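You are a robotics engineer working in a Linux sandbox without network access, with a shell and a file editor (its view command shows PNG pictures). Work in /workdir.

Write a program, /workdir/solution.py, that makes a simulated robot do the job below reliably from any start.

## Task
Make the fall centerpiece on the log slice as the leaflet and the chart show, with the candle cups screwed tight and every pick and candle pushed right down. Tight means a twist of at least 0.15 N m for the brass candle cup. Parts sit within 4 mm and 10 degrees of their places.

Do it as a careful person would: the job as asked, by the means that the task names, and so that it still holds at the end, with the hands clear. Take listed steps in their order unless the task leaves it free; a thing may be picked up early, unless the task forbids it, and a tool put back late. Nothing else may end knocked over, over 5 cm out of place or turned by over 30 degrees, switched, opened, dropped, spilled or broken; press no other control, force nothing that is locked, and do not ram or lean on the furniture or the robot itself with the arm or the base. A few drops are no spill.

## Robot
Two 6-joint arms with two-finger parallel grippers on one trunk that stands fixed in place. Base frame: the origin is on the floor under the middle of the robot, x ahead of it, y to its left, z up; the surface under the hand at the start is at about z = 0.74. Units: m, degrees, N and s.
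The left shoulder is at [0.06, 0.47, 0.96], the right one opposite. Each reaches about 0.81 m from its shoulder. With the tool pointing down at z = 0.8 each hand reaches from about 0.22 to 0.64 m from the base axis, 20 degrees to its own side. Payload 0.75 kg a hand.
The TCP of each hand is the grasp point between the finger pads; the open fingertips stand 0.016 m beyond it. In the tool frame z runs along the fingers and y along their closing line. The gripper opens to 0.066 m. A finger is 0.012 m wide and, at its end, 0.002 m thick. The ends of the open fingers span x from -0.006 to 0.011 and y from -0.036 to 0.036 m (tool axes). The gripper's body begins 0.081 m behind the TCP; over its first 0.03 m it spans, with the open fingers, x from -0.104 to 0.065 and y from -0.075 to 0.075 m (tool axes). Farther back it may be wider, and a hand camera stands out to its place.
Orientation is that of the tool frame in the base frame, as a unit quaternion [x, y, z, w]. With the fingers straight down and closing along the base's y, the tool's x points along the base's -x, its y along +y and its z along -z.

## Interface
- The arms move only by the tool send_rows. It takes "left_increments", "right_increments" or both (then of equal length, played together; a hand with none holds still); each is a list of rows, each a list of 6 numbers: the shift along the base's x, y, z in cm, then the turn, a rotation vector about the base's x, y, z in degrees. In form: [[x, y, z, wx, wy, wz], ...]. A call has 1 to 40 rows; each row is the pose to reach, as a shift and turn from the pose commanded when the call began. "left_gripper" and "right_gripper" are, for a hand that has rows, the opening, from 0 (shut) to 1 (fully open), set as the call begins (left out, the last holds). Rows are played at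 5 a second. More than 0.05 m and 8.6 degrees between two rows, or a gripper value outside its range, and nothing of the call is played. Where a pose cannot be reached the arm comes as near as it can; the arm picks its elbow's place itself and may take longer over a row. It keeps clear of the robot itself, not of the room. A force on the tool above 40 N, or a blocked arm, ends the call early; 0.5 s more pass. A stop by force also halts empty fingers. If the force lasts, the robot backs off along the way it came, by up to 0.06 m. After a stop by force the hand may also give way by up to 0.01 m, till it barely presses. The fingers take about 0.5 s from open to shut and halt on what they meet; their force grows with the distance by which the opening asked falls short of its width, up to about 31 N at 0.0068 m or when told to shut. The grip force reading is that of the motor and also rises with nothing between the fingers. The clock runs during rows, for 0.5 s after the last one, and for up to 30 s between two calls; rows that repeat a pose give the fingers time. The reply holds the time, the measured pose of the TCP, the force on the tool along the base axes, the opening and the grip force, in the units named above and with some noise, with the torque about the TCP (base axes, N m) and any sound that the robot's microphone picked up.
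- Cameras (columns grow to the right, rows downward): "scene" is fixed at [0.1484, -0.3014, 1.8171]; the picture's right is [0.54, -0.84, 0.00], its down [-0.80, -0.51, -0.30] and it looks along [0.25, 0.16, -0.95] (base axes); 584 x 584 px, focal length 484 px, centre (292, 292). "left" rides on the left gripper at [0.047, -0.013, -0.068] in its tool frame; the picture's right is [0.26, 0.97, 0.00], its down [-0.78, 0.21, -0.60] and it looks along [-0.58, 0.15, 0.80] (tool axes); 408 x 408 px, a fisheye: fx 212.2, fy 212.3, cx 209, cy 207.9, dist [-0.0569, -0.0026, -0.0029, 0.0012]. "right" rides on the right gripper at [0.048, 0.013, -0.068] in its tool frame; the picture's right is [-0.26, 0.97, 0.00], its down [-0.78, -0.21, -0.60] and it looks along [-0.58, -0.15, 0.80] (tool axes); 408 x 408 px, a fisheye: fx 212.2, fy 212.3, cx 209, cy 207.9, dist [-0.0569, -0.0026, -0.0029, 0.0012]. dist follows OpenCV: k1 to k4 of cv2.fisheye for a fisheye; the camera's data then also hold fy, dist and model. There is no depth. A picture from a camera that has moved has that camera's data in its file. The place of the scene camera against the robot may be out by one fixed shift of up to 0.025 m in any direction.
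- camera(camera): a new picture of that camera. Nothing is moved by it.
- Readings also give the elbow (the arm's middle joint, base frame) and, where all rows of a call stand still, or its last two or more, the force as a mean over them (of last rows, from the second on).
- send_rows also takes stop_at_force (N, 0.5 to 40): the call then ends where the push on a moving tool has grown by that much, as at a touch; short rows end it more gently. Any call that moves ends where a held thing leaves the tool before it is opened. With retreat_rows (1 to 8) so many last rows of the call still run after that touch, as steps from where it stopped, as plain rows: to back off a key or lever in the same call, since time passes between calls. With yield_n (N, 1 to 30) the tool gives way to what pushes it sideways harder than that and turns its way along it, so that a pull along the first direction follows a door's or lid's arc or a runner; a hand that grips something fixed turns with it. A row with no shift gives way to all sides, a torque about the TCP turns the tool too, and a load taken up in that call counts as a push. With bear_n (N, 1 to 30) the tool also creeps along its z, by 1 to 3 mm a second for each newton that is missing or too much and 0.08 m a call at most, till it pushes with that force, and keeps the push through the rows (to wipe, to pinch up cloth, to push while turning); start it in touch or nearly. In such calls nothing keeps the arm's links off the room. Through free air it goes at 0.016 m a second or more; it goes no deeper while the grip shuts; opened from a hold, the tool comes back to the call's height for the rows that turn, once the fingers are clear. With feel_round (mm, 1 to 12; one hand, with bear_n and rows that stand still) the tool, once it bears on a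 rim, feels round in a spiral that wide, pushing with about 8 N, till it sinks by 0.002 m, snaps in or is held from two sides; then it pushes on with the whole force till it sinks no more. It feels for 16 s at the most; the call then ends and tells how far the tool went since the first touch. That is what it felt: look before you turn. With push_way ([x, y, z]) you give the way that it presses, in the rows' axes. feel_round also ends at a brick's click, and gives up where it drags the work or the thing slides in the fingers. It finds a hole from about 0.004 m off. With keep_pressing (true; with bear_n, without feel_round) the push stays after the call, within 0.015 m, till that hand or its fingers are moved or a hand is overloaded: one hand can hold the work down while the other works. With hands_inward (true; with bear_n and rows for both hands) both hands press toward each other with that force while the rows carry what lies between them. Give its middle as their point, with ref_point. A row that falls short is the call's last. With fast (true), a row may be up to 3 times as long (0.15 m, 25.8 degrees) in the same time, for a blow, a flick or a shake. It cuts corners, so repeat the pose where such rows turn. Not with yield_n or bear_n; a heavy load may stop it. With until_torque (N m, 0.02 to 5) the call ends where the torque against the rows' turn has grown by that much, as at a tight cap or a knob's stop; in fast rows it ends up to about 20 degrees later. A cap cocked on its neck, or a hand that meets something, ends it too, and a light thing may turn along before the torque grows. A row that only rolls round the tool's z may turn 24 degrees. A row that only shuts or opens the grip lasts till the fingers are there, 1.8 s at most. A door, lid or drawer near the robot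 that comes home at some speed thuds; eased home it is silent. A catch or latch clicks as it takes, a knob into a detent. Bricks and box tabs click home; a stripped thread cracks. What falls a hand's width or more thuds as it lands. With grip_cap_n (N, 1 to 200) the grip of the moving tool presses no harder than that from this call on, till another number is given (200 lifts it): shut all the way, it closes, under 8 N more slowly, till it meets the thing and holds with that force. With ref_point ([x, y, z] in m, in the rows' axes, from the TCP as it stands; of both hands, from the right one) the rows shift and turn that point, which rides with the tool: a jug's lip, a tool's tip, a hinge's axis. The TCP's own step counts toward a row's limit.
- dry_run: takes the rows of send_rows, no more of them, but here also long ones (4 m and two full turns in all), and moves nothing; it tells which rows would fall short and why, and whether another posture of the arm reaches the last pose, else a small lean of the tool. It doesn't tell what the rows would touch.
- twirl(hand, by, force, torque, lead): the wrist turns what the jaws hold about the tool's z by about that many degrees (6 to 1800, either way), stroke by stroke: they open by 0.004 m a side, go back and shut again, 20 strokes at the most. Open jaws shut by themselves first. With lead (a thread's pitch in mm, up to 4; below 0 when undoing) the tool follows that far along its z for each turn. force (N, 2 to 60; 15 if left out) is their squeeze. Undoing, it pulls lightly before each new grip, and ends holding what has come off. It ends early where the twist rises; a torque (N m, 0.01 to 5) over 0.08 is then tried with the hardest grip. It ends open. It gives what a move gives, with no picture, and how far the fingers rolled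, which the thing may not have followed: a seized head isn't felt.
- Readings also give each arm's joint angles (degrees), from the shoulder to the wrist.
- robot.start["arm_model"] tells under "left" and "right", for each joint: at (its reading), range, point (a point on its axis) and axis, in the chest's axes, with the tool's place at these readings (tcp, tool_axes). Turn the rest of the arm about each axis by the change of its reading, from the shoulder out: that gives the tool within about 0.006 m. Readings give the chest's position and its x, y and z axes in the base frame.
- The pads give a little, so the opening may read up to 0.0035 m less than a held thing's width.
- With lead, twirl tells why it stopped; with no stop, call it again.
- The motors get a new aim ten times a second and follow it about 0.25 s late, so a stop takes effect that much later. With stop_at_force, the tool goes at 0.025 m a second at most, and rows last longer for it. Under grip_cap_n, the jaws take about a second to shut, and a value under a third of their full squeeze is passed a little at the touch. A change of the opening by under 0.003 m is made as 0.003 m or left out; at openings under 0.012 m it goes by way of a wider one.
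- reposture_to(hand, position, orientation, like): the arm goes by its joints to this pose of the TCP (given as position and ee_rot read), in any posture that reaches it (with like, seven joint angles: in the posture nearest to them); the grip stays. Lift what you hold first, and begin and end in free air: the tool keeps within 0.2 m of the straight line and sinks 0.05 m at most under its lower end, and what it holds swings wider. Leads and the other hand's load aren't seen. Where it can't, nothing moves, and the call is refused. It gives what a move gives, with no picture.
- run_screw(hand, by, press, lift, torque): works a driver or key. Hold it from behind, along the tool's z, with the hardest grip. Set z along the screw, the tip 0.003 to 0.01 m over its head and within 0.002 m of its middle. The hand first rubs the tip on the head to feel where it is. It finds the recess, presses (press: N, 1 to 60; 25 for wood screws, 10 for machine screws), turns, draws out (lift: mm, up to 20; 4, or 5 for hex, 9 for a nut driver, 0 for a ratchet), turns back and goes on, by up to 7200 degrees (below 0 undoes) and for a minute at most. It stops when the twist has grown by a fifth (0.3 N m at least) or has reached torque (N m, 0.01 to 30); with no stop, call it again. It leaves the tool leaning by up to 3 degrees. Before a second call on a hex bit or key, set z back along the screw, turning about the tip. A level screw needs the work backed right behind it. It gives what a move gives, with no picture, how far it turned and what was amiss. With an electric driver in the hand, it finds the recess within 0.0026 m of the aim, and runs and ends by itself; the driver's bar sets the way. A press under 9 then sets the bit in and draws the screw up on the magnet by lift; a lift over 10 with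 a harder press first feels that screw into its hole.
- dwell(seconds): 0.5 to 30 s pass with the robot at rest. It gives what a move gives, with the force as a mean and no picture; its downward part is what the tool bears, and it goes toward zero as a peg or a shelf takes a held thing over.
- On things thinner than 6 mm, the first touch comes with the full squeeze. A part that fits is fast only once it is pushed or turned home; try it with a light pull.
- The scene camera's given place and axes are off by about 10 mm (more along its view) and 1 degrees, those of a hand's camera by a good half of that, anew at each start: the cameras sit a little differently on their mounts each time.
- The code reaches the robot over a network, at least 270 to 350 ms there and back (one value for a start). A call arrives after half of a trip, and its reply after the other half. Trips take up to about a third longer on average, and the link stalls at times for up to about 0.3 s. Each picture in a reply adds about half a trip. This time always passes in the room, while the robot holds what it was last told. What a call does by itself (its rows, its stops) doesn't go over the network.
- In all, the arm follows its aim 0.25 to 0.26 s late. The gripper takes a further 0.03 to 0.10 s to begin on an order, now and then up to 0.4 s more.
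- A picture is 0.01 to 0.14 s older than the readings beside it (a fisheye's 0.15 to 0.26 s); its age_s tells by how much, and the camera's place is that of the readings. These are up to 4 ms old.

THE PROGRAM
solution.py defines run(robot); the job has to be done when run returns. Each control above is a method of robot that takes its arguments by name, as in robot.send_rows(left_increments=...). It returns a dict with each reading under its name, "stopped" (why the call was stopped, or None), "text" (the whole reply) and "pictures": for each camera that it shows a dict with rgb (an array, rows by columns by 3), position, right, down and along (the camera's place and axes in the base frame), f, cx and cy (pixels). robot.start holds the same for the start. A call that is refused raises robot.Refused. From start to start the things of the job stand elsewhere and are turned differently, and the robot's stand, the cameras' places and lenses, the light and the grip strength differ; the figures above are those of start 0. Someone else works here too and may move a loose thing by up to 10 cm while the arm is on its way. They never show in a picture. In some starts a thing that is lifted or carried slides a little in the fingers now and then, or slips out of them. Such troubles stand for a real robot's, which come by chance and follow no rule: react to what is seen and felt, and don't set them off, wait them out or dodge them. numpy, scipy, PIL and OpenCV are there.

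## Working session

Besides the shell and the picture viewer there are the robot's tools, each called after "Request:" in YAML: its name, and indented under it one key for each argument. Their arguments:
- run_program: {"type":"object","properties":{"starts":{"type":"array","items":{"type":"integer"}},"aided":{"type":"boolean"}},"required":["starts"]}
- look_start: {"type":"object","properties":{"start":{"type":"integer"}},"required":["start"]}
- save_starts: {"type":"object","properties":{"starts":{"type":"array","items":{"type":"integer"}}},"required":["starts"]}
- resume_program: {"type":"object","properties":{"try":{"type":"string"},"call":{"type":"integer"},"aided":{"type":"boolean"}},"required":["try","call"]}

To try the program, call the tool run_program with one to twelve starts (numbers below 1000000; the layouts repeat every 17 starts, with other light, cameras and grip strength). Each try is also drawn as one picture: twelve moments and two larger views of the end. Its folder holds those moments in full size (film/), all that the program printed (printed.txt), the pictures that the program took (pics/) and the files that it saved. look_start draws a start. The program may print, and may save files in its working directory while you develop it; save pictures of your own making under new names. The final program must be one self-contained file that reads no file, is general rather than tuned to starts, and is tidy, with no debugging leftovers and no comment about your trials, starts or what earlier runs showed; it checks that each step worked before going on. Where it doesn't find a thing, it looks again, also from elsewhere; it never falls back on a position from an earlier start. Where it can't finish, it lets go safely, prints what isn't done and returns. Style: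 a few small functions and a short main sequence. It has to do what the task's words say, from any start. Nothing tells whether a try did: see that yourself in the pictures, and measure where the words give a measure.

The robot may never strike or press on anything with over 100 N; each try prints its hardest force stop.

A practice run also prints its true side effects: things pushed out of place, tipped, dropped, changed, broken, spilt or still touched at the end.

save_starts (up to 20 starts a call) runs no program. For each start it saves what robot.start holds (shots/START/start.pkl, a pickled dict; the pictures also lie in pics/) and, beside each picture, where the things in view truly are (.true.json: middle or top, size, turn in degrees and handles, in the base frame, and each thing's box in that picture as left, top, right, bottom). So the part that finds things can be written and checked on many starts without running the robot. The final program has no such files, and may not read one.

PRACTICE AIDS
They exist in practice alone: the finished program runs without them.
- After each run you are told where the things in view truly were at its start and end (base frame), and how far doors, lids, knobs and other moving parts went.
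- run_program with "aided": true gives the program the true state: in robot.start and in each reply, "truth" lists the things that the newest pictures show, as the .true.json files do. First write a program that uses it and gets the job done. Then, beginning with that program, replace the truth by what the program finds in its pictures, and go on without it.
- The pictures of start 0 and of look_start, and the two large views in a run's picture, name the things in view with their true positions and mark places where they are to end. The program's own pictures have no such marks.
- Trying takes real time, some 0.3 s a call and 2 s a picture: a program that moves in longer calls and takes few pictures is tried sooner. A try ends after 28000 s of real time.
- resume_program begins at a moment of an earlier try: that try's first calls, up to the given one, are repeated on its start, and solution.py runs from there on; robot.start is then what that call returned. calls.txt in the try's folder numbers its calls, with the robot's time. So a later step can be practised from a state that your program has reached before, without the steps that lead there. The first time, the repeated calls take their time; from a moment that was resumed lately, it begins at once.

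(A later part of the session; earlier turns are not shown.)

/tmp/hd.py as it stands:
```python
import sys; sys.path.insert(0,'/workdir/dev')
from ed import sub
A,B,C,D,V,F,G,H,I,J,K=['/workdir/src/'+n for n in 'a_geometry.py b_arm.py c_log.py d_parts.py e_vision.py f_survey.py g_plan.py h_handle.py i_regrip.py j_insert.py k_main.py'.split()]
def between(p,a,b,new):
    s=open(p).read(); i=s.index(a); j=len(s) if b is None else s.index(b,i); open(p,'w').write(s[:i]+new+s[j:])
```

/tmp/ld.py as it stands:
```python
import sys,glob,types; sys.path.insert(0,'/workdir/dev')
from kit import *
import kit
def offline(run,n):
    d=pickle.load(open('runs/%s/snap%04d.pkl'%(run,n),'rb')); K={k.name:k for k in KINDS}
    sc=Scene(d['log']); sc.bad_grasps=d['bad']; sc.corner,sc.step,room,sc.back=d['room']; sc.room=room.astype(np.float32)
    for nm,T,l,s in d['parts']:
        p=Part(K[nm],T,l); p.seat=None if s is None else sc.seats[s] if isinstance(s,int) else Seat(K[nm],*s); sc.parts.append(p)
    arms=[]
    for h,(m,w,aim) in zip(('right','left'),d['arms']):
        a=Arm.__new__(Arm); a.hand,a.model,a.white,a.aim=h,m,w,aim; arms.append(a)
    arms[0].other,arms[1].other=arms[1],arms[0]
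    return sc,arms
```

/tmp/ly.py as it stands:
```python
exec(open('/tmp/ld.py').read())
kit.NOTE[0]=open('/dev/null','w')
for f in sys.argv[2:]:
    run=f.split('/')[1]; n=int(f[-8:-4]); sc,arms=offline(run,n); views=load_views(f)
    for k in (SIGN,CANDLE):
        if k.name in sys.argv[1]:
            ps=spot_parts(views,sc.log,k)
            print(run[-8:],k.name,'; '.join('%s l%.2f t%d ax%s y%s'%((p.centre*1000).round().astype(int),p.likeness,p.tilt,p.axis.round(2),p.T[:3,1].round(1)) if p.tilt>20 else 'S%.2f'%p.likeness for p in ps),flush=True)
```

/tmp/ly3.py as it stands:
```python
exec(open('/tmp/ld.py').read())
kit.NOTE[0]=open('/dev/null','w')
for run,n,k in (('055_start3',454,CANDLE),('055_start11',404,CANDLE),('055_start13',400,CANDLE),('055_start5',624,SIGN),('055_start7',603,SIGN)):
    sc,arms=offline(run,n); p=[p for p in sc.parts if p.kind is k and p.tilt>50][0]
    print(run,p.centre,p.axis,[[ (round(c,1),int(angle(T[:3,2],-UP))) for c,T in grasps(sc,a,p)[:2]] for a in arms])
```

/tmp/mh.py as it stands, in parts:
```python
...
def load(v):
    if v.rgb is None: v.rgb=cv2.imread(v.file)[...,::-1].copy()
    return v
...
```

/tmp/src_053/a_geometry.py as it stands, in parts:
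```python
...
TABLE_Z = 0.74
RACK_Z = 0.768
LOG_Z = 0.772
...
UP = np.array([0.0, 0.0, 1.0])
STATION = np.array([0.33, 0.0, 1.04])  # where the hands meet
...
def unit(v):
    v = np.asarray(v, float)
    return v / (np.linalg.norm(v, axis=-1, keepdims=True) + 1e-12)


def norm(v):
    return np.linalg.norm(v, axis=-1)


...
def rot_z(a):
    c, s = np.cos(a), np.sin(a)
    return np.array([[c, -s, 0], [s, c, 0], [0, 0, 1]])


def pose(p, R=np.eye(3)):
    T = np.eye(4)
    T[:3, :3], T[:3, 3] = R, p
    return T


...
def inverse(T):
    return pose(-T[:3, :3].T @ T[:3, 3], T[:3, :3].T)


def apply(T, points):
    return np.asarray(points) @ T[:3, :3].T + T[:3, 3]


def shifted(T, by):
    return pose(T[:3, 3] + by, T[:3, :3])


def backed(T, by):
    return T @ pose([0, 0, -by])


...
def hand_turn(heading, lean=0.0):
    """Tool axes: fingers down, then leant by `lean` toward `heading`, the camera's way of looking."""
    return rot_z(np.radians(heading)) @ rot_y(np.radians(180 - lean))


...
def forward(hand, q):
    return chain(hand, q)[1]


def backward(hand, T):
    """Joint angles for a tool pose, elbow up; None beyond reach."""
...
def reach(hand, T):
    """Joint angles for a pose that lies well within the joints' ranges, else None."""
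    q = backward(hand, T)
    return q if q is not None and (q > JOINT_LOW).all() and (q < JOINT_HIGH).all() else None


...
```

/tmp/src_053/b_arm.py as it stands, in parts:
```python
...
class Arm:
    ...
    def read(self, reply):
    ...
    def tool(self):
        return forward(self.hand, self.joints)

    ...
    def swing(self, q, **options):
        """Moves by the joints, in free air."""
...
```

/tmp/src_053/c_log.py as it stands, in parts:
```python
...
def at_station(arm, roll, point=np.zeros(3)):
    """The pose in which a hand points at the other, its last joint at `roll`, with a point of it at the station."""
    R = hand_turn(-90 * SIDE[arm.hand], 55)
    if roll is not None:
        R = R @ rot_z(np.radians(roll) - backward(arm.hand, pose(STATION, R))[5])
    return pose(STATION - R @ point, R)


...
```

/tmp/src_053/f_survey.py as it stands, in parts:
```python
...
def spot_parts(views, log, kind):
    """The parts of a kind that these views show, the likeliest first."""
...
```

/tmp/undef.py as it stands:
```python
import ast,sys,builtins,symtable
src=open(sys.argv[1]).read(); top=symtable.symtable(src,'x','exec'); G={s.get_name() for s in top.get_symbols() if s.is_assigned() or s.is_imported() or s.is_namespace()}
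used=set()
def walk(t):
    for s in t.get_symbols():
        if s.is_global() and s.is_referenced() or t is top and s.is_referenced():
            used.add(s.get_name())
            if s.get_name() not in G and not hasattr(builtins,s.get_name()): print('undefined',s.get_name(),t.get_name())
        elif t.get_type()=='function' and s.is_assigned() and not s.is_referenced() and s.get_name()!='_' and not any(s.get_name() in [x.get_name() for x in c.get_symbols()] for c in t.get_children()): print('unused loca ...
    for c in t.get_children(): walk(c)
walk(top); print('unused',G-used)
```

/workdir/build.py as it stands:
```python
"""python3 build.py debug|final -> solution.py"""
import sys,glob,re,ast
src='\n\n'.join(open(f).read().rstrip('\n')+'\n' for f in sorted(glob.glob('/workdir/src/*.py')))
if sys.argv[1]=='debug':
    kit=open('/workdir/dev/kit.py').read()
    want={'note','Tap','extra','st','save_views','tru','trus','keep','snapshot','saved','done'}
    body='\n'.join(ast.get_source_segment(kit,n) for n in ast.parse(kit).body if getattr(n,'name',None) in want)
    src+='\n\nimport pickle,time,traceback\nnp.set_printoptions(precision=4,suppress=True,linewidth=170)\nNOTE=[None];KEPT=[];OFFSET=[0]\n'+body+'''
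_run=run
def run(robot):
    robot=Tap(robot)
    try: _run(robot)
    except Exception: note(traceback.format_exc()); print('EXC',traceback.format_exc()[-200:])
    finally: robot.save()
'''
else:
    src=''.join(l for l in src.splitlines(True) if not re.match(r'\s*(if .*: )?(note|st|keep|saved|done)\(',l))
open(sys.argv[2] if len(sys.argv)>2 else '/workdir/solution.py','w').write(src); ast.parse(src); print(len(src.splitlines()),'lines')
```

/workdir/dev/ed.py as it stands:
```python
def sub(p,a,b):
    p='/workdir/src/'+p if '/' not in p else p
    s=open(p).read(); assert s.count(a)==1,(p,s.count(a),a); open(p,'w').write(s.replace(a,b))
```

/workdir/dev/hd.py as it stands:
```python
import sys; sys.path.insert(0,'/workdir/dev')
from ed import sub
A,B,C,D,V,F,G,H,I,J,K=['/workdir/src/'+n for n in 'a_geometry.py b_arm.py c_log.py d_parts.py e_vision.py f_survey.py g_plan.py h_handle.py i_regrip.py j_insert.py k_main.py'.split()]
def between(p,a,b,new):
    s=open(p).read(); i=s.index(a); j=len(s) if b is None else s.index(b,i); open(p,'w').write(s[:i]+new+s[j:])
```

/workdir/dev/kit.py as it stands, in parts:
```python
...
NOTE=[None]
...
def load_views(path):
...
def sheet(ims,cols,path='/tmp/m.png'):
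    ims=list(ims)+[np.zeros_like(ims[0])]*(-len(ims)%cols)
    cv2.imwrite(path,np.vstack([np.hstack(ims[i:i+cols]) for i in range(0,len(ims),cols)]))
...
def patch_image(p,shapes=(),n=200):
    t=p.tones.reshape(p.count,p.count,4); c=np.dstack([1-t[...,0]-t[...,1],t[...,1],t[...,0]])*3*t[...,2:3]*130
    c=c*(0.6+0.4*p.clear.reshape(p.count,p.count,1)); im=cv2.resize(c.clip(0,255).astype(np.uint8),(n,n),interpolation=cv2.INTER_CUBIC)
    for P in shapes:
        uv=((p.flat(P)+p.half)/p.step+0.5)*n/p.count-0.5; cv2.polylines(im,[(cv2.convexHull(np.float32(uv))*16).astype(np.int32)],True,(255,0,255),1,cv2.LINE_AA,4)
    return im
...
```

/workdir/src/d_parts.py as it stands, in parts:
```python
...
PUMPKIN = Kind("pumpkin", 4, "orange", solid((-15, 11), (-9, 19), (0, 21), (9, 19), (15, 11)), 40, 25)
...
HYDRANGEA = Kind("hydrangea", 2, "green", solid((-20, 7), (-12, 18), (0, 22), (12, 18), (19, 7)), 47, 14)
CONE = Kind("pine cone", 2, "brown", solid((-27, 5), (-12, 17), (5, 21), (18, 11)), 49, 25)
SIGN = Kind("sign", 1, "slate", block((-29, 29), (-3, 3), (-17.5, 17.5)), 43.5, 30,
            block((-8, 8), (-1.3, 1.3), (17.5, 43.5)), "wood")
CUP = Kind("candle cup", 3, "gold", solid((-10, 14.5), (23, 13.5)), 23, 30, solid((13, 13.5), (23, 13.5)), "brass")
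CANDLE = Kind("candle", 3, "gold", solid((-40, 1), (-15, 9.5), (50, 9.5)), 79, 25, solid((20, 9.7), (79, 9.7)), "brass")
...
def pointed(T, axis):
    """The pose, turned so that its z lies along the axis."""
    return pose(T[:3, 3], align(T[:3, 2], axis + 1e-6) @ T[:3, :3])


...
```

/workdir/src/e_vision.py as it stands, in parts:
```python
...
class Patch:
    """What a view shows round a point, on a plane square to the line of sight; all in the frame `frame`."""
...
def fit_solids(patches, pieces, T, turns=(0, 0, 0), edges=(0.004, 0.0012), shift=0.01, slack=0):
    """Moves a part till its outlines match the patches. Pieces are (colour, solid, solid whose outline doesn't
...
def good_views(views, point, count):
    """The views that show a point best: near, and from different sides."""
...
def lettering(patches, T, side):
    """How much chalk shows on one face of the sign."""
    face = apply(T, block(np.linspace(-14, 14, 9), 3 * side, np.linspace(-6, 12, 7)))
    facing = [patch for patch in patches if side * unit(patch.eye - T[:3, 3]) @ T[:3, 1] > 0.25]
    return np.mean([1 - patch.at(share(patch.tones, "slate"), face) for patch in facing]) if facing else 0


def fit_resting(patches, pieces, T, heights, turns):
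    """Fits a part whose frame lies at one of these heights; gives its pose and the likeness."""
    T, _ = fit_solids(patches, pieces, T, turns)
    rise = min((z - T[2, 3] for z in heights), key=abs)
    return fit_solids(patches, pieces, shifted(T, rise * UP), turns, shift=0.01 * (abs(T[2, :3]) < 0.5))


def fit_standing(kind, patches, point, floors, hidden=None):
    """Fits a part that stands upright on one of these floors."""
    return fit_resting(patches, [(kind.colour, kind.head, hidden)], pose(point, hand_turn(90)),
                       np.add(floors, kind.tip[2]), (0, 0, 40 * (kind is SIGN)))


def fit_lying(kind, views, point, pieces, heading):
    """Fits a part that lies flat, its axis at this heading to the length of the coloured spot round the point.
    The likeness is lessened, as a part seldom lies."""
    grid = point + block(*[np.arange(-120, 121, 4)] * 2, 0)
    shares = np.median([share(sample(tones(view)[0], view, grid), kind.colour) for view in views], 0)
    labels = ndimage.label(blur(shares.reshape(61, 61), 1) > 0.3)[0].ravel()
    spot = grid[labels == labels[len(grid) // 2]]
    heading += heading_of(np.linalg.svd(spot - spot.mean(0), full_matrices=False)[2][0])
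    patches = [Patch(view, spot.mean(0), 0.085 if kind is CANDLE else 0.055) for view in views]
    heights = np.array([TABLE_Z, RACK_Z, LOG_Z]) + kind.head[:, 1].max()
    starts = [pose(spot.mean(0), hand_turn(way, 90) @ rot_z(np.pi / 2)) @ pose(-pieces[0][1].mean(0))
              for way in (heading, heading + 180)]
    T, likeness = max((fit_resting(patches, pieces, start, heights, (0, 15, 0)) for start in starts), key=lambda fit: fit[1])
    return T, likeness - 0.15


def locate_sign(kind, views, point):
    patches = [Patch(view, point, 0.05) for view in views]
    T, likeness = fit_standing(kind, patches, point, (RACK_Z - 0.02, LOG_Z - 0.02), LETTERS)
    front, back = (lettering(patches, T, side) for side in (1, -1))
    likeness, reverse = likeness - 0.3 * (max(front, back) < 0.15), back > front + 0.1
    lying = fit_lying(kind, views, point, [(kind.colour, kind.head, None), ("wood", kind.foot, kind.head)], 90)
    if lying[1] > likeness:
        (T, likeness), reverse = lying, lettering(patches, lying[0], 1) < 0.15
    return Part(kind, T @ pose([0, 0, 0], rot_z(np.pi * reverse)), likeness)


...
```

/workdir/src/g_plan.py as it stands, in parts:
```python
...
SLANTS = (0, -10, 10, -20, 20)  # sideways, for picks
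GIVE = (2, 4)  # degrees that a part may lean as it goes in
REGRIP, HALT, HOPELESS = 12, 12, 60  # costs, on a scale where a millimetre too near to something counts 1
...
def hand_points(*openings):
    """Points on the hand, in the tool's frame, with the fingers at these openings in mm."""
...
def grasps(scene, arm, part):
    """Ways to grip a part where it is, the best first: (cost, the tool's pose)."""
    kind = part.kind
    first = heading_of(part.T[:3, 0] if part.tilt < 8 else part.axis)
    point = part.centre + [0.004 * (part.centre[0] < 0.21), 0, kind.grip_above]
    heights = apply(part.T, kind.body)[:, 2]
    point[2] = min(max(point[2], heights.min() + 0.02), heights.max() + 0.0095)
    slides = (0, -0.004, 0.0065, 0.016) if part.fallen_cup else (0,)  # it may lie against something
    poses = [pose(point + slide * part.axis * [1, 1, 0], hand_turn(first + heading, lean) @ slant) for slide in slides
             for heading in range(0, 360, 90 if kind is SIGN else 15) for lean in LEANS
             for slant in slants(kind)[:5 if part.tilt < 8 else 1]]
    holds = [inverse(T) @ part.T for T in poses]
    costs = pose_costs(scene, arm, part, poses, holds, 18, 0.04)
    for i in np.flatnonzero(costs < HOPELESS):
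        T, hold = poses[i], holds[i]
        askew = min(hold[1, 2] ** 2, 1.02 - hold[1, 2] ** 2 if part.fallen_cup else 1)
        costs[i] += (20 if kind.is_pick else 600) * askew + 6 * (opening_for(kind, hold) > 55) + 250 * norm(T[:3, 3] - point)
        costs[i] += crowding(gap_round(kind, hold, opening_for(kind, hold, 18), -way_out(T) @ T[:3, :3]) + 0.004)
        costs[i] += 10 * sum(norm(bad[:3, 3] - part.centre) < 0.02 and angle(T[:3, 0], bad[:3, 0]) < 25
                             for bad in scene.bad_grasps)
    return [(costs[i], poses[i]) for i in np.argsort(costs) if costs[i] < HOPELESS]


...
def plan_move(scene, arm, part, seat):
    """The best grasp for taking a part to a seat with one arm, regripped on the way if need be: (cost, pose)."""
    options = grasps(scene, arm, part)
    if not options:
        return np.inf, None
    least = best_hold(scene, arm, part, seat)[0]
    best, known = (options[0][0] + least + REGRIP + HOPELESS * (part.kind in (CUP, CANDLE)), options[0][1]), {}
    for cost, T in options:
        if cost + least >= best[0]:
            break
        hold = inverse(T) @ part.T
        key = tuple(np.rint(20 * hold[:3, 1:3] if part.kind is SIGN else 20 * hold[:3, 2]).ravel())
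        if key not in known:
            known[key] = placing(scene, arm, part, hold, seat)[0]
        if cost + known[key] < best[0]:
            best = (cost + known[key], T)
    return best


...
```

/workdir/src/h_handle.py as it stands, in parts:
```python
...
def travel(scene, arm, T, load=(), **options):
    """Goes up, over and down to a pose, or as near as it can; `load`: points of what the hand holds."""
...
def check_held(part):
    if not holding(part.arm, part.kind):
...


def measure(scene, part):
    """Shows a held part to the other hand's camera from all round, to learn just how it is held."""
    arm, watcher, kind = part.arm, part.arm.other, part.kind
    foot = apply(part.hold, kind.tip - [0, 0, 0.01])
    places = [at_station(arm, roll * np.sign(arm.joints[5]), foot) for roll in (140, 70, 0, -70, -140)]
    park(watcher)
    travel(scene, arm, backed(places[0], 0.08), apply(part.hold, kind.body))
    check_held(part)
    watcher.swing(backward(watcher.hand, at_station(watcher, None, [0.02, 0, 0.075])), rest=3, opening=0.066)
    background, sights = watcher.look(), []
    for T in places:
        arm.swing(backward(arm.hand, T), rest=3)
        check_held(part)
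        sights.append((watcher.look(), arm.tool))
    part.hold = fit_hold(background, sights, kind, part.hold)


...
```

View /tmp/m.png

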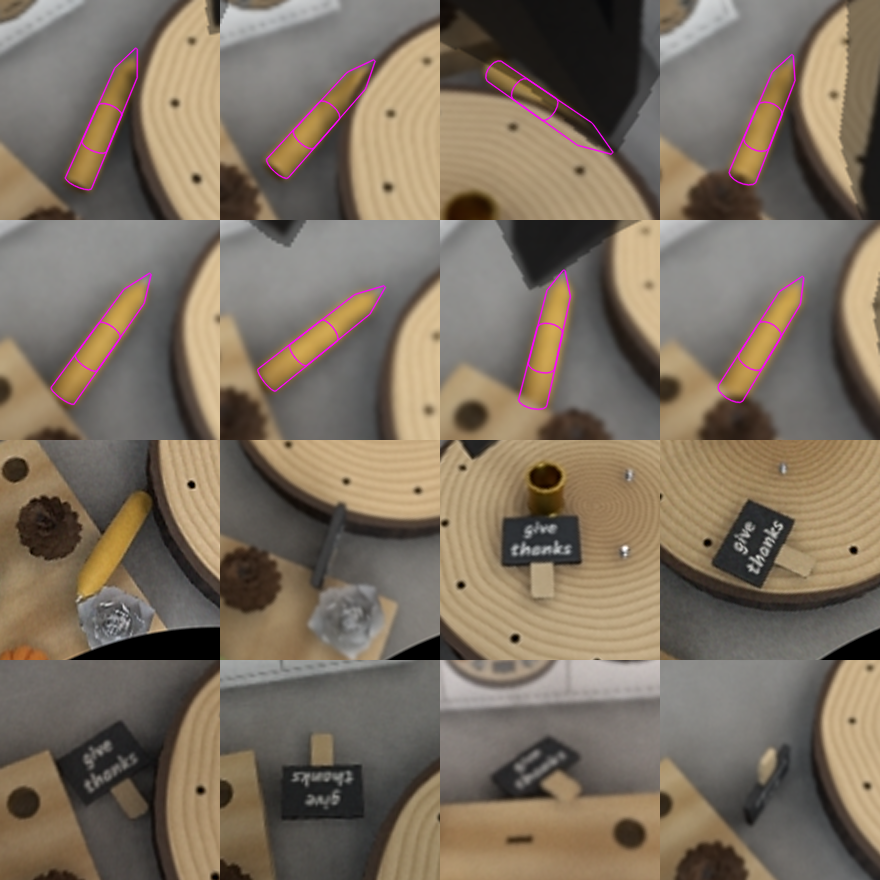

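```bash
cd /workdir && python3 - <<'EOF'
exec(open('/workdir/dev/hd.py').read())
sub(G,'''    slides = (0, -0.004, 0.0065, 0.016) if part.fallen_cup else (0,)  # it may lie against something
''','''    slides = SLIDES.get(kind, (0,)) if part.tilt > 50 else (0,)
''')
sub(G,'''GIVE = (2, 4)''','''SLIDES = {CUP: (0, -0.004, 0.0065, 0.016), CANDLE: (0, 0.018, 0.036)}  # along one that lies, maybe against something
GIVE = (2, 4)''')
sub(G,'''    best, known = (options[0][0] + least + REGRIP + HOPELESS * (part.kind in (CUP, CANDLE)), options[0][1]), {}
''','''    detour = REGRIP + HOPELESS * (part.kind in (CUP, CANDLE) and part.tilt < 50)
    best, known = (options[0][0] + least + detour, options[0][1]), {}
''')
between(V,'''    heights = np.array([TABLE_Z, RACK_Z, LOG_Z]) + kind.head''','def locate_sign(','''    starts = [pose(spot.mean(0), hand_turn(way, 90) @ rot_z(np.pi / 2)) @ pose(-pieces[0][1].mean(0))
              for way in (heading, heading + 180)]
    T, _ = max((fit_solids(patches, pieces, start, (15 * (kind is CANDLE), 15, 0)) for start in starts), key=lambda fit: fit[1])
    if kind is SIGN:
        T = shifted(T, UP * min((z + 0.003 - T[2, 3] for z in (TABLE_Z, RACK_Z, LOG_Z)), key=abs))
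    T, likeness = fit_solids(patches, pieces[:1], T, shift=(0.01, 0, 0.01), edges=(0.002,))
    return T, likeness - 0.15


''')
between(V,'def fit_resting(','def fit_lying(','''def fit_standing(kind, patches, point, floors, hidden=None):
    """Fits a part that stands upright on one of these floors; gives its pose and the likeness."""
    head, turns = [(kind.colour, kind.head, hidden)], (0, 0, 40 * (kind is SIGN))
    T, _ = fit_solids(patches, head, pose(point, hand_turn(90)), turns)
    rise = min((z + kind.tip[2] - T[2, 3] for z in floors), key=abs)
    return fit_solids(patches, head, shifted(T, rise * UP), turns, shift=(0.01, 0.01, 0))


''')
sub(V,'Fits a part that lies flat, its axis','Fits a part that lies, its axis')
EOF
(python3 /tmp/ly.py candle runs/055_start1/views0441.pkl runs/055_start3/views0454.pkl runs/055_start11/views0404.pkl runs/055_start13/views0400.pkl > /tmp/o1 &  python3 /tmp/ly.py sign runs/055_start0/views0680.pkl runs/055_start3/views1198.pkl runs/055_start9/views0654.pkl runs/055_start5/views0624.pkl runs/055_start7/views0603.pkl runs/055_start11/views0612.pkl runs/055_start13/views1911.pkl runs/055_start1/views0603.pkl; wait; cat /tmp/o1); python3 /tmp/ly3.py | head -3
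```

```text
5_start0 sign 
5_start3 sign [421 -16 775] l0.58 t90 ax[-0.29  0.96  0.  ] y[-0. -0.  1.]
5_start9 sign [455  75 775] l0.72 t90 ax[1.   0.03 0.  ] y[-0.  0.  1.]
5_start5 sign [476 134 743] l0.58 t90 ax[-0.99 -0.12  0.  ] y[ 0. -0.  1.]
5_start7 sign [565 185 743] l0.69 t90 ax[ 0.98 -0.19  0.  ] y[-0.  0.  1.]
_start11 sign 
_start13 sign 
5_start1 sign 
5_start1 candle S0.88; S0.87; [518 128 788] l0.79 t57 ax[ 0.4  -0.75 -0.53] y[ 0.2 -0.5  0.8]; [541  84 758] l0.77 t120 ax[-0.39  0.77  0.5 ] y[ 0.2 -0.5  0.9]
5_start3 candle S0.92; S0.89; [514  39 747] l0.60 t99 ax[-0.44  0.88  0.17] y[ 0.1 -0.2  1. ]
_start11 candle S0.92; S0.91; [525  41 746] l0.70 t98 ax[-0.39  0.91  0.15] y[ 0.1 -0.1  1. ]
_start13 candle S0.87; S0.81; [365  35 751] l0.66 t85 ax[ 0.37 -0.92 -0.09] y[ 0.  -0.1  1. ]
055_start3 [0.5154 0.0353 0.7495] [-0.3981  0.9173  0.    ] [[], [(np.float64(57.8), 7), (np.float64(57.8), 7)]]
055_start11 [0.5239 0.0424 0.7495] [-0.3564  0.9343  0.    ] [[], [(np.float64(3.9), 21), (np.float64(5.7), 27)]]
055_start13 [0.3647 0.0375 0.7495] [ 0.3589 -0.9334  0.    ] [[(np.float64(17.3), 37), (np.float64(26.5), 42)], [(np.float64(32.0), 0), (np.float64(32.7), 7)]]
```

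```bash
cd /workdir && python3 - <<'EOF'
exec(open('/workdir/dev/hd.py').read())
between(V,'''    if kind is SIGN:
        T = shifted(T, UP * min(''','''    return T, likeness - 0.15''','''    if abs(T[2, 2]) < 0.25:
        rise = min((z + kind.head[:, 1].max() - T[2, 3] for z in (TABLE_Z, RACK_Z, LOG_Z)), key=abs)
        T = shifted(pointed(T, T[:3, 2] * [1, 1, 0]), rise * UP)
    T, likeness = fit_solids(patches, pieces[:1], T, (0, 5, 0), (0.002,), shift=(0.01, 0, 0.01))
''')
EOF
python3 /tmp/ly.py candle runs/055_start1/views0441.pkl runs/055_start3/views0454.pkl runs/055_start11/views0404.pkl runs/055_start13/views0400.pkl
python3 - <<'EOF'
fs=[l.strip() for l in open('/tmp/allv')]; fs=[f if f.startswith('runs') else f[f.index('runs'):] for f in fs]
import glob,os
fs=[f for f in fs if os.path.exists(f.replace('views','snap'))]
fs=fs[::3]+sorted(glob.glob('/workdir/runs/053_*/views*.pkl'))
fs=[f[f.index('runs'):] for f in fs if '409' not in f]
open('/tmp/fa','w').write(' '.join(fs[::2])); open('/tmp/fb','w').write(' '.join(fs[1::2])); print(len(fs))
EOF
(timeout 560 python3 /tmp/ly.py "sign candle" $(cat /tmp/fa) > /tmp/o1 2>&1 & timeout 560 python3 /tmp/ly.py "sign candle" $(cat /tmp/fb) > /tmp/o2 2>&1; wait); cat /tmp/o1 /tmp/o2 | wc -l; cat /tmp/o1 /tmp/o2 | grep -v -E "(sign S0...|candle S0...; S0...; S0...)$" | cut -c1-170 | head -40; cat /tmp/o1 /tmp/o2 | grep -o "sign S0..." | sort | head -3
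```

```text
5_start1 candle S0.88; S0.87; [518 128 788] l0.79 t57 ax[ 0.4  -0.75 -0.53] y[ 0.2 -0.5  0.8]; [541  84 758] l0.77 t120 ax[-0.39  0.77  0.5 ] y[ 0.2 -0.5  0.9]
5_start3 candle S0.92; S0.89; [515  36 749] l0.58 t90 ax[-0.4   0.92  0.  ] y[-0. -0.  1.]
_start11 candle S0.92; S0.91; [524  41 749] l0.66 t90 ax[-0.36  0.93  0.  ] y[-0. -0.  1.]
_start13 candle S0.87; S0.81; [365  37 749] l0.64 t90 ax[ 0.36 -0.93  0.  ] y[0. 0. 1.]
90
180
start179 sign 
start179 sign 
start182 sign 
start182 sign 
start400 sign 
start404 sign 
start405 sign 
start406 sign 
start131 sign S0.77; S0.56
start179 sign 
start179 sign 
start182 sign 
start408 sign 
sign S0.60
sign S0.60
sign S0.65
```

```bash
cd /workdir && cat > /tmp/ss.py <<'EOF'
exec(open('/tmp/ld.py').read())
kit.NOTE[0]=open('/dev/null','w')
ims=[];seen=set()
for f in sorted(glob.glob('runs/0[345]*/views*.pkl')):
    run=f.split('/')[1]; n=int(f[-8:-4])
    if run in seen: continue
    try: sc,arms=offline(run,n)
    except Exception: continue
    p=[p for p in sc.parts if p.kind is SIGN and p.seat]
    if not p: continue
    seen.add(run); p=p[0]; views=load_views(f); vs=good_views(views,p.centre,6); ps=[Patch(v,p.centre,0.05) for v in vs]
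    T,l=fit_standing(SIGN,ps,p.centre,(RACK_Z-0.02,LOG_Z-0.02),LETTERS); T0,l0=fit_solids(ps,[('slate',SIGN.head,None)],pose(p.centre,hand_turn(90)),(0,0,40))
    found=[q for q in spot_parts(views,sc.log,SIGN) if norm(q.centre-p.centre)<0.02]
    print(run,'l %.2f old %.2f'%(l,l0),(1000*(T[:3,3]-p.centre)).round(),'letters %.2f %.2f'%tuple(lettering(ps,T,s) for s in (1,-1)),[round(q.likeness,2) for q in found],flush=True)
    if len(seen) in (3,9,15): ims+=[patch_image(q,[apply(T,SIGN.head)],150) for q in ps]
sheet(ims,6)
EOF
timeout 550 python3 /tmp/ss.py
```

```text
032_start13 l 0.16 old 0.24 [-1. -0. -4.] letters 0.00 0.00 []
032_start9 l 0.38 old 0.46 [-1. -2.  0.] letters 0.77 0.00 []
033_start106 l 0.38 old 0.39 [ 0. -0.  0.] letters 0.80 0.00 []
033_start107 l 0.28 old 0.32 [-0. -3. -4.] letters 0.92 0.00 []
033_start108 l 0.36 old 0.44 [ 1. -1.  0.] letters 0.77 0.00 []
033_start110 l 0.37 old 0.34 [ 0. -1. -4.] letters 0.97 0.00 []
033_start113 l 0.46 old 0.48 [-1.  4.  0.] letters 0.87 0.00 []
036_start114 l 0.42 old 0.42 [0. 0. 0.] letters 0.82 0.00 []
036_start116 l 0.40 old 0.44 [-0.  2.  0.] letters 0.86 0.00 []
036_start123 l 0.43 old 0.44 [1. 1. 0.] letters 0.82 0.00 []
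036_start124 l 0.34 old 0.41 [1. 1. 0.] letters 0.80 0.97 []
036_start129 l 0.37 old 0.41 [0. 2. 0.] letters 0.77 0.00 []
036_start130 l 0.45 old 0.44 [-0.  1. -4.] letters 0.87 0.00 []
049_start172 l 0.29 old 0.41 [-2. -0.  0.] letters 0.00 0.91 []
049_start173 l 0.40 old 0.53 [-1.  2.  0.] letters 0.73 0.73 []
049_start179 l 0.38 old 0.45 [-1.  0.  0.] letters 0.82 0.00 []
049_start182 l 0.55 old 0.57 [-0. -1.  0.] letters 0.66 0.00 []
051_start182 l 0.44 old 0.52 [ 0. -0.  0.] letters 0.73 0.00 []
053_start400 l 0.48 old 0.53 [-0. -1.  0.] letters 0.74 0.00 []
053_start404 l 0.45 old 0.44 [ 1. -2.  0.] letters 0.80 0.00 []
053_start405 l 0.45 old 0.45 [-1.  0. -4.] letters 0.88 0.00 []
053_start406 l 0.36 old 0.32 [ 1.  1. -4.] letters 0.92 0.00 []
053_start408 l 0.41 old 0.47 [-1.  1.  0.] letters 0.67 0.92 []
```

```bash
cd /workdir && for s in 7 9; do awk '/^DROP/{n++} n==2' runs/055_start$s/notes.txt | grep -v -E "^   (stem|slack)|^  (log|holes|settled|taker off)|^SNAP|^survey|^TRUTH" | cut -c1-112 | head -$((s==7?12:52)); done
```

```text
DROP p [504.8 241.6 878.7] tilt 2.2 F [ 5.4 -1.4  0.8] Tq [0.03, 0.0, -0.02] w 0.0048 32.8 
plan sign left  [inf 62.]
  there: likeness 0.77 change [1.7 5.6 1.1]
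  met p [568.6 187.  770.5] tilt 7.5 F [-3.  -0.3  8.4] Tq [0.35, 0.08, 0.01] w 0.0653 0.0 
TROUBLE the fingers met something beside the sign
plan sign left  [ inf 51.7]
  there: likeness 0.78 change [ 3.8  6.8 -0.6]
   [682 stopped: stopped in row 4 (left hand): the force on the tool changed by as much as was asked; the comman
  met p [567.7 188.8 768.9] tilt 7.7 F [-1.6 -8.2  9.4] Tq [0.2, -0.12, -0.07] w 0.0643 0.0 
TROUBLE the fingers met something beside the sign
plan sign left  [ inf 61.7]
  there: likeness 0.82 change [1.8 4.2 1. ]
DROP p [406.1  75.4 914.8] tilt 5.6 F [ 0.7 -0.3 -0.5] Tq [0.02, -0.03, -0.02] w 0.0048 32.9 
plan sign left  [7.4 0.4]
  there: likeness 0.22 change [ 6.1 10.1 -2. ]
TROUBLE the sign is not where it was
TROUBLE a sign is not to be seen
plan sign left  [ inf 21.8]
  there: likeness 0.93 change [-0.6  0.7 -0.1]
  at part p [454.9  75.5 788. ] tilt 0.4 F [-3.3  3.8  6.1] Tq [0.2, 0.02, -0.02] w 0.0659 0.1 
  gripped p [455.3  76.  788. ] tilt 0.4 F [-0.8  1.3  9.4] Tq [0.38, 0.14, -0.02] w 0.0573 12.9 
  lifted p [453.8  76.8 823.2] tilt 0.4 F [ 0.   0.7 -1.4] Tq [-0.04, -0.03, 0.02] w 0.0573 12.4 
  pre [-0.1 -0.6 13. ] [-1.    -0.004  0.005]
   [817 stopped: stopped in row 19 (left hand): the arm was blocked (hand on the other arm); the commanded pose 
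  hold: likeness 0.77 centre [-4.  -0.7  9.4] tip [-47.4   2.    8.6] axis [-0.998  0.062 -0.018]
  cost 305.4 least 0.4
  regrip 4.275127596374485 0.7499999999951925
  taker missed p [ 360.4  -21.  1010.3] tilt 44.5 F [ 2.9  2.  -0.5] Tq [-0.02, 0.03, 0.04] w 0.0 23.6 stops so 
  hold: likeness 0.70 centre [-7.5  1.9 11.2] tip [-50.9   1.9   8.3] axis [-0.998 -0.001 -0.068]
  cost 311.5 least 0.4
  regrip 4.3613987871314785 0.7499999999951925
  taker missed p [ 360.1  -19.1 1012.6] tilt 43.9 F [ 2.1  2.1 -1.1] Tq [0.0, -0.01, -0.03] w 0.0 23.0 stops so 
  hold: likeness 0.74 centre [-7.7  0.6 11.1] tip [-50.8  -1.5   5.2] axis [-0.99  -0.046 -0.135]
  cost 369.1 least 0.4
  regrip 7.100491190441432 0.7499999999951925
  taker missed p [ 359.6  -18.4 1011.1] tilt 42.3 F [ 2.9  2.3 -0.4] Tq [-0.02, 0.07, 0.02] w 0.0 25.9 stops so 
  hold: likeness 0.83 centre [-6.6 -0.2  7.6] tip [-46.2  -0.4 -10.3] axis [-0.911 -0.005 -0.412]
  cost inf least 0.4
  regrip 72.07276735639206 0.7500000000010104
  taker missed p [ 295.2   -0.3 1005.9] tilt 42.3 F [-0.2  0.2 -1.3] Tq [-0.03, 0.05, -0.01] w 0.0 23.1 stops so
  hold: likeness 0.81 centre [-6.  -1.5  9.4] tip [-44.   -1.1 -11.9] axis [-0.873  0.009 -0.488]
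  cost inf least 0.4
  regrip 79.65999909752684 0.7500000000010104
  taker missed p [ 301.9    2.2 1010.2] tilt 43.1 F [-2.2 -1.5  0.7] Tq [0.02, -0.09, -0.04] w 0.0 25.5 stops so
  hold: likeness 0.79 centre [-5.3 -1.2 10.5] tip [-43.9  -3.9  -9.3] axis [-0.888 -0.061 -0.455]
  cost inf least 0.4
  regrip 93.17964506339409 0.7500000000010104
  taker missed p [ 359.5    3.5 1008.6] tilt 43.3 F [ 1.6  1.1 -0.5] Tq [-0.05, 0.06, 0.03] w 0.0 25.7 stops so 
TROUBLE the sign does not go into its place
set down False 1.8119321713051815e-05 1.8119321713051815e-05 [0.4651 0.4433 0.7619] [-0.  0. -1.]
  down p [465.4 444.2 756.9] tilt 0.2 F [-2.4  2.3  5. ] Tq [0.17, 0.13, 0.02] w 0.0573 14.8 stops so far: 1
plan sign left  [ inf 21.7]
  there: likeness 0.93 change [0.2 0.6 0.1]
  at part p [473.8 444.6 756. ] tilt 0.1 F [-4.1  1.3  9. ] Tq [-0.24, 0.05, -0.12] w 0.0659 0.1 stops so far: 1
  gripped p [474.  441.6 756.2] tilt 0.2 F [-4.   0.2  7.9] Tq [0.07, 0.03, 0.03] w 0.0573 16.0 stops so far: 1
  lifted p [472.  443.2 793.7] tilt 0.2 F [-1.   0.2 -2.7] Tq [0.02, -0.06, -0.05] w 0.0573 16.0 stops so far: 1
  pre [ 0.1 -0.4 13. ] [ 1.     0.002 -0.   ]
  hold: likeness 0.94 centre [ 1.7 -0.6 12.9] tip [45.2  0.4 12.6] axis [ 1.     0.023 -0.006]
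  cost 82.3 least 0.4
  regrip 4.2592313469640875 0.7499999999951925
  taker shut p [ 304.6  -22.2 1010.7] tilt 44.6 F [1.6 1.3 0.6] Tq [0.02, -0.02, 0.02] w 0.003 33.2 stops so far
  taker shut p [332.9   9.7 993.9] tilt 65.7 F [ 1.3 -0.3  1.3] Tq [-0.09, 0.08, -0.09] w 0.0048 32.4 stops so f
  hold: likeness 0.89 centre [-2.9  0.6 16. ] tip [-1.7  0.2 59.5] axis [ 0.029 -0.009  1.   ]
  cost 2.0 least 0.4
```

```bash
cd /workdir && grep -H "arm was blocked" runs/0[345]*/notes.txt | cut -c1-140; python3 - <<'EOF'
import pickle,numpy as np
s,lg=pickle.load(open('runs/055_start9/log.pkl','rb'))
for i in range(808,821):
    n,k,r=lg[i]; print(i+1,n,{a:(len(b) if isinstance(b,list) else b) for a,b in k.items()},'L',r['left_position'],np.round(r['left_joint angles']).tolist(),'R',r['right_position'],r['left_force'])
EOF
```

```text
runs/030_start9/notes.txt:   [680 stopped: stopped in row 5 (left hand): the arm was blocked; the commanded pose is now the measured one]
runs/030_start9/notes.txt:   [682 stopped: stopped in row 3 (left hand): the arm was blocked; the commanded pose is now the measured one]
runs/031_start0/notes.txt:   [473 stopped: stopped in row 6 (right hand): the arm was blocked; the commanded pose is now the measured one]
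runs/031_start0/notes.txt:   [474 stopped: stopped in row 6 (right hand): the arm was blocked; the commanded pose is now the measured one]
runs/031_start13/notes.txt:   [347 stopped: stopped in row 6 (right hand): the arm was blocked; the commanded pose is now the measured one]
runs/031_start15/notes.txt:   [494 stopped: stopped in row 5 (right hand): the arm was blocked; the commanded pose is now the measured one]
runs/031_start15/notes.txt:   [598 stopped: stopped in row 7 (right hand): the arm was blocked; the commanded pose is now the measured one]
runs/036_start129/notes.txt:   [1563 stopped: stopped in row 14 (left hand): the arm was blocked; the commanded pose is now the measured one
runs/055_start11/notes.txt:   [424 stopped: stopped in row 11 (left hand): the arm was blocked (hand on the other arm); the commanded pose i
runs/055_start9/notes.txt:   [817 stopped: stopped in row 19 (left hand): the arm was blocked (hand on the other arm); the commanded pose is
809 send_rows {'left_increments': 32} L [0.3538, 0.0607, 1.121] [40.0, 4.0, 0.0, 90.0, 51.0, 55.0, 148.0] R [0.2972, -0.4672, 1.0532] [2.7, -2.6, 0.7]
810 send_rows {'left_increments': 4} L [0.3532, 0.0615, 1.1232] [40.0, 4.0, 0.0, 90.0, 52.0, 54.0, 148.0] R [0.2972, -0.4672, 1.0532] [2.5, -2.2, 0.8]
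811 send_rows {'right_increments': 30, 'right_gripper': 1.0} L [0.3529, 0.0619, 1.1231] [40.0, 4.0, 0.0, 91.0, 52.0, 54.0, 148.0] R [0.3283, -0.0454, 1.1] [2.4, -1.3, 0.3]Traceback (most recent call last):
  File "<stdin>", line 4, in <module>
KeyError: 'left_position'
```

```bash
cd /workdir && cat > /tmp/gp.py <<'EOF'
exec(open('/tmp/ld.py').read())
sc,arms=offline('055_start9',654); R,L=arms
def gap(arm,foot,back=0.075,kindbody=None):
    w=arm.other; W=at_station(w,None,[0.02,0,back]); pw=apply(W,hand_points(66))
    out=[]
    for sg in (1,-1):
        qs=[backward(arm.hand,at_station(arm,roll*sg,foot)) for roll in (140,70,0,-70,-140)]
        g=[]
        for a,b in zip(qs,qs[1:]):
            g.append(min(cdist(apply(forward(arm.hand,q),hand_points(40)),pw).min() for q in np.linspace(a,b,8)) if a is not None and b is not None else np.nan)
        out.append(np.round(1000*np.array(g)))
    return out[0]
for name,foot in (('upright',(0,0,.033)),('pick+x',(.035,0,.005)),('pick-x',(-.035,0,.005)),('sign9',(-.034,0,.013)),('cand42',(.046,0,.051)),('cand-35',(-.04,0,.056)),('cand+90',(.069,0,.01)),('cand-90',(-.069,0,.01)),('cand11',(-.066,0,.03)),('cup',(0,0,.013))):
    print(name,gap(L,np.array(foot)),gap(R,np.array(foot)))
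s,lg=pickle.load(open('runs/055_start9/log.pkl','rb'))
for i in range(811,820):
    n,k,r=lg[i]
    if n!='camera': print(i+1,{a:(len(b) if isinstance(b,list) else b) for a,b in k.items()},'L',r['left_position'],np.round(r['left_joint angles']).tolist(),r['left_force'])
EOF
python3 /tmp/gp.py; grep -B4 -A2 "blocked" runs/055_start11/notes.txt | cut -c1-120
```

```text
upright [51. 51. 51. 52.] [52. 51. 51. 51.]
pick+x [18. 18. 22. 61.] [61. 22. 18. 18.]
pick-x [42. 39. 21. 21.] [21. 21. 39. 42.]
sign9 [47. 43. 26. 26.] [26. 26. 43. 47.]
cand42 [37. 37. 46. 91.] [91. 46. 37. 37.]
cand-35 [71. 66. 46. 47.] [47. 46. 66. 71.]
cand+90 [ 3.  3. 25. 89.] [89. 25.  3.  3.]
cand-90 [64. 55.  3.  3.] [ 3.  3. 55. 64.]
cand11 [72. 64. 11. 12.] [12. 11. 64. 72.]
cup [41. 41. 41. 41.] [41. 41. 41. 41.]
813 {'left_increments': 8} L [0.3558, -0.0029, 1.0752] [46.0, 14.0, 0.0, 86.0, 52.0, 46.0, 148.0] [-2.1, 2.6, -1.0]
815 {'left_increments': 19} L [0.3621, 0.0156, 1.0776] [46.0, 9.0, 0.0, 92.0, 52.0, 40.0, 81.0] [17.4, -2.0, 2.6]
817 {'left_increments': 20} L [0.3291, 0.0221, 1.0644] [50.0, 5.0, 0.0, 100.0, 49.0, 33.0, 11.0] [-1.2, 2.1, -0.3]
819 {'left_increments': 19} L [0.3336, 0.0313, 1.0235] [45.0, 9.0, 0.0, 103.0, 63.0, 41.0, -77.0] [-0.2, 0.7, 1.6]
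  at part p [523.9  43.  757.7] tilt 21.2 F [-3.   2.5  1.6] Tq [0.07, -0.03, 0.01] w 0.037 0.3 
  gripped p [524.   42.1 757.9] tilt 21.3 F [0.6 0.4 7.6] Tq [0.12, 0.2, -0.08] w 0.0185 9.9 
  lifted p [522.6  42.2 793.4] tilt 21.0 F [ 3.3 -2.1 -1.9] Tq [-0.04, -0.08, -0.01] w 0.0185 9.9 
  pre [ 2.4 -0.6  7.9] [ 0.932  0.007 -0.361]
   [424 stopped: stopped in row 11 (left hand): the arm was blocked (hand on the other arm); the commanded pose is now t
   slack -1.1 mm
  hold: likeness 0.94 centre [ 5.1 -0.5  5.8] tip [ 78.7  -0.8 -23.1] axis [ 0.931 -0.005 -0.365]
```

```bash
cd /workdir && cat > /tmp/gp2.py <<'EOF'
exec(open('/tmp/ld.py').read())
from scipy.spatial.transform import Rotation as Ro
for run in sorted(glob.glob('runs/053_*'))+['runs/055_start9','runs/055_start11']:
    s,lg=pickle.load(open(run+'/log.pkl','rb')); r0=run[5:]
    sc,arms=offline(r0,int(sorted(glob.glob(run+'/snap*'))[0][-8:-4])); A={a.hand:a for a in arms}; out=[]
    for i,(n,k,r) in enumerate(lg[:-1]):
        if n=='send_rows' and lg[i+1][0]=='camera' and r['left_position'][2]>0.98 and r['right_position'][2]>0.98 and abs(r['left_position'][1]-r['right_position'][1])<0.2:
            for a in arms: a.read(r)
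            P=[apply(a.tool,hand_points(round(1000*a.width))) for a in arms]; d=cdist(*P); j=np.unravel_index(d.argmin(),d.shape)
            F=max(norm(a.force) for a in arms)
            out.append((round(1000*d.min()),round(F),i+1,(1000*hand_points(round(1000*arms[0].width))[j[0]]).round().astype(int).tolist(),(1000*hand_points(round(1000*arms[1].width))[j[1]]).round().astype(int).tolist()))
    print(r0,len(out),'gap',sorted(out)[0],[o[:2] for o in sorted(out)[1:4]],'F',[o[:3] for o in sorted(out,key=lambda o:-o[1])[:2]])
EOF
python3 /tmp/gp2.py
```

```text
053_start400 132 gap (27, 3, 1211, [14, -28, -10], [-7, 33, 14]) [(29, 4), (30, 3), (31, 3)] F [(40, 5, 188), (45, 4, 180)]
053_start401 138 gap (3, 12, 1610, [-22, -47, -32], [0, 32, 8]) [(17, 3), (18, 4), (31, 2)] F [(3, 12, 1610), (50, 4, 183)]
053_start402 132 gap (22, 3, 1022, [14, -34, -10], [-7, -33, 14]) [(26, 3), (27, 3), (29, 3)] F [(47, 4, 562), (67, 4, 795)]
053_start403 144 gap (23, 4, 1425, [-7, 33, 14], [0, -22, 0]) [(24, 2), (26, 2), (29, 4)] F [(46, 5, 181), (68, 5, 1790)]
053_start404 144 gap (22, 5, 1394, [-7, 33, 14], [-14, -29, -10]) [(23, 2), (27, 3), (28, 3)] F [(22, 5, 1394), (47, 4, 345)]
053_start405 144 gap (30, 3, 1396, [0, 33, 14], [9, -16, 8]) [(32, 3), (35, 3), (38, 4)] F [(63, 5, 1829), (50, 4, 179)]
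053_start406 138 gap (9, 3, 1161, [-18, 40, -20], [-7, 33, 14]) [(15, 3), (16, 2), (22, 3)] F [(53, 5, 1958), (44, 5, 1960)]
053_start407 126 gap (27, 4, 1161, [-7, -33, 14], [0, -30, -10]) [(29, 3), (36, 4), (40, 4)] F [(46, 4, 184), (40, 4, 369)]
053_start408 138 gap (14, 2, 1206, [-7, -33, 14], [14, -28, -10]) [(16, 4), (40, 3), (41, 3)] F [(44, 5, 182), (65, 5, 1210)]
053_start409 54 gap (40, 4, 795, [-7, 33, 14], [7, 30, 14]) [(41, 3), (42, 3), (43, 2)] F [(93, 4, 179), (48, 4, 181)]
053_start410 138 gap (21, 4, 1469, [-7, -33, 14], [14, -28, -10]) [(28, 3), (28, 4), (29, 3)] F [(31, 5, 1222), (93, 4, 178)]
053_start411 120 gap (41, 3, 430, [18, -34, -20], [-7, -33, 14]) [(42, 2), (42, 3), (42, 4)] F [(44, 4, 434), (53, 4, 436)]
055_start9 60 gap (2, 2, 817, [-7, -35, 14], [10, -39, 0]) [(14, 4), (14, 4), (15, 4)] F [(36, 18, 815), (32, 15, 845)]
055_start11 18 gap (2, 3, 424, [-10, 43, 0], [-18, 9, -20]) [(5, 17), (20, 3), (43, 2)] F [(5, 17, 422), (43, 4, 178)]
```

```bash
cd /workdir && python3 - <<'EOF'
exec(open('/workdir/dev/hd.py').read())
sub(H,'''    foot = apply(part.hold, kind.tip - [0, 0, 0.01])
''','''    foot, load = apply(part.hold, kind.tip - [0, 0, 0.01]), apply(part.hold, kind.body)
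''')
sub(H,'''    travel(scene, arm, backed(places[0], 0.08), apply(part.hold, kind.body))
    check_held(part)
    watcher.swing(backward(watcher.hand, at_station(watcher, None, [0.02, 0, 0.075])), rest=3, opening=0.066)
''','''    travel(scene, arm, backed(places[0], 0.08), load)
    check_held(part)
    watcher.swing(backward(watcher.hand, watching_pose(watcher, foot, load)), rest=3, opening=0.066)
''')
sub(H,'''def measure(scene, part):''','''def watching_pose(watcher, point, load):
    """The nearest pose from which a hand can watch the other roll round this point of its load without being touched."""
    shown = np.vstack([hand_points(round(1000 * watcher.other.width)), load])
    swept = np.vstack([apply(at_station(watcher.other, roll, point), shown) for roll in range(-140, 141, 20)])
    poses = [at_station(watcher, None, [0.02, 0, back]) for back in np.arange(0.075, 0.16, 0.01)]
    return next((T for T in poses if cdist(apply(T, hand_points(66)), swept).min() > 0.022), poses[-1])


def measure(scene, part):''')
EOF
cat > /tmp/gp3.py <<'EOF'
exec(open('/tmp/ld.py').read())
for run in sys.argv[1:]:
    s,lg=pickle.load(open(run+'/log.pkl','rb')); r0=run[5:]
    sc,arms=offline(r0,int(sorted(glob.glob(run+'/snap*'))[0][-8:-4])); out=[]
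    for i,(n,k,r) in enumerate(lg):
        if n!='send_rows': continue
        for a in arms: a.read(r)
        for a in arms:
            if a.tool[2,3]>0.9 and norm(a.force)>9:
                both=all(b.reply[b.hand+'_grip_force']>3 for b in arms)
                P=[apply(b.tool,hand_points(round(1000*b.width))) for b in arms]
                if not both: out.append('%d%s F%d z%d gap%d%s'%(i+1,a.hand[0],norm(a.force),1000*a.tool[2,3],1000*cdist(*P).min(),'*'*(a.hand+'_increments' in k)))
    print(r0,len(out),'; '.join(out[:9]))
EOF
python3 /tmp/gp3.py runs/053_*; cat >> /tmp/gp.py <<'EOF'
EOF
python3 - <<'EOF'
exec(open('/tmp/ld.py').read())
sc,arms=offline('055_start9',654); R,L=arms
for a in arms: a.width=0.04
for name,k,axis in (('up',PUMPKIN,(0,0,1)),('+x',PUMPKIN,(1,0,0)),('-x',HYDRANGEA,(-1,0,0)),('inv',CONE,(0.5,0,-0.8)),('c42',CANDLE,(.67,0,.74)),('c90',CANDLE,(1,0,0)),('c-110',CANDLE,(-0.93,0,-0.36)),('cup',CUP,(0,0,1))):
    h=pointed(np.eye(4),unit(axis)); t=time.time()
    for w in arms:
        T=watching_pose(w,apply(h,k.tip-[0,0,0.01]),apply(h,k.body)); print(name,round(1000*apply(inverse(T),STATION)[2]),reach(w.hand,T) is not None,end='; ')
print(time.time()-t)
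EOF
```

```text
053_start400 0 
053_start401 1 1610r F11 z1039 gap2*
053_start402 0 
053_start403 0 
053_start404 0 
053_start405 0 
053_start406 0 
053_start407 0 
053_start408 0 
053_start409 0 
053_start410 0 
053_start411 0 
up 75 True; up 75 True; +x 85 True; +x 85 True; -x 85 True; -x 85 True; inv 95 True; inv 95 True; c42 75 True; c42 75 True; c90 135 True; c90 135 True; c-110 135 True; c-110 135 True; cup 75 True; cup 75 True; 0.010045289993286133
```

```bash
cd /workdir && python3 build.py final /tmp/final_056.py && python3 /tmp/undef.py /tmp/final_056.py; python3 build.py debug && cp solution.py /tmp/debug_056.py && rm -rf /tmp/src_056 && cp -r src /tmp/src_056; rm -f runs/055_*/pics/*; du -sh runs; df -h /workdir | tail -1
```

```text
1809 lines
unused local start play
unused local start swing
unused local outward sight_log
unused local models misfits
unused local place misfits
unused local a solid
unused local side clear_pixels
unused local inner clear_pixels
unused local face lettering
unused local middle thread_shown
unused local face thread_shown
unused local centre locate_cup
unused local z finger_points
unused local half_width finger_points
unused local thickness finger_points
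unused local first grasps
unused local tip placing
unused local filled sight_holes
unused local shown watching_pose
unused local wide fit_hold
unused local ways fit_hold
unused local tool patches
unused local height set_down
unused local wanted regrip
unused local lean best_stroke
unused {'run'}
1896 lines
23G	runs
/dev/vda        252G   25G   57G  31% /
```

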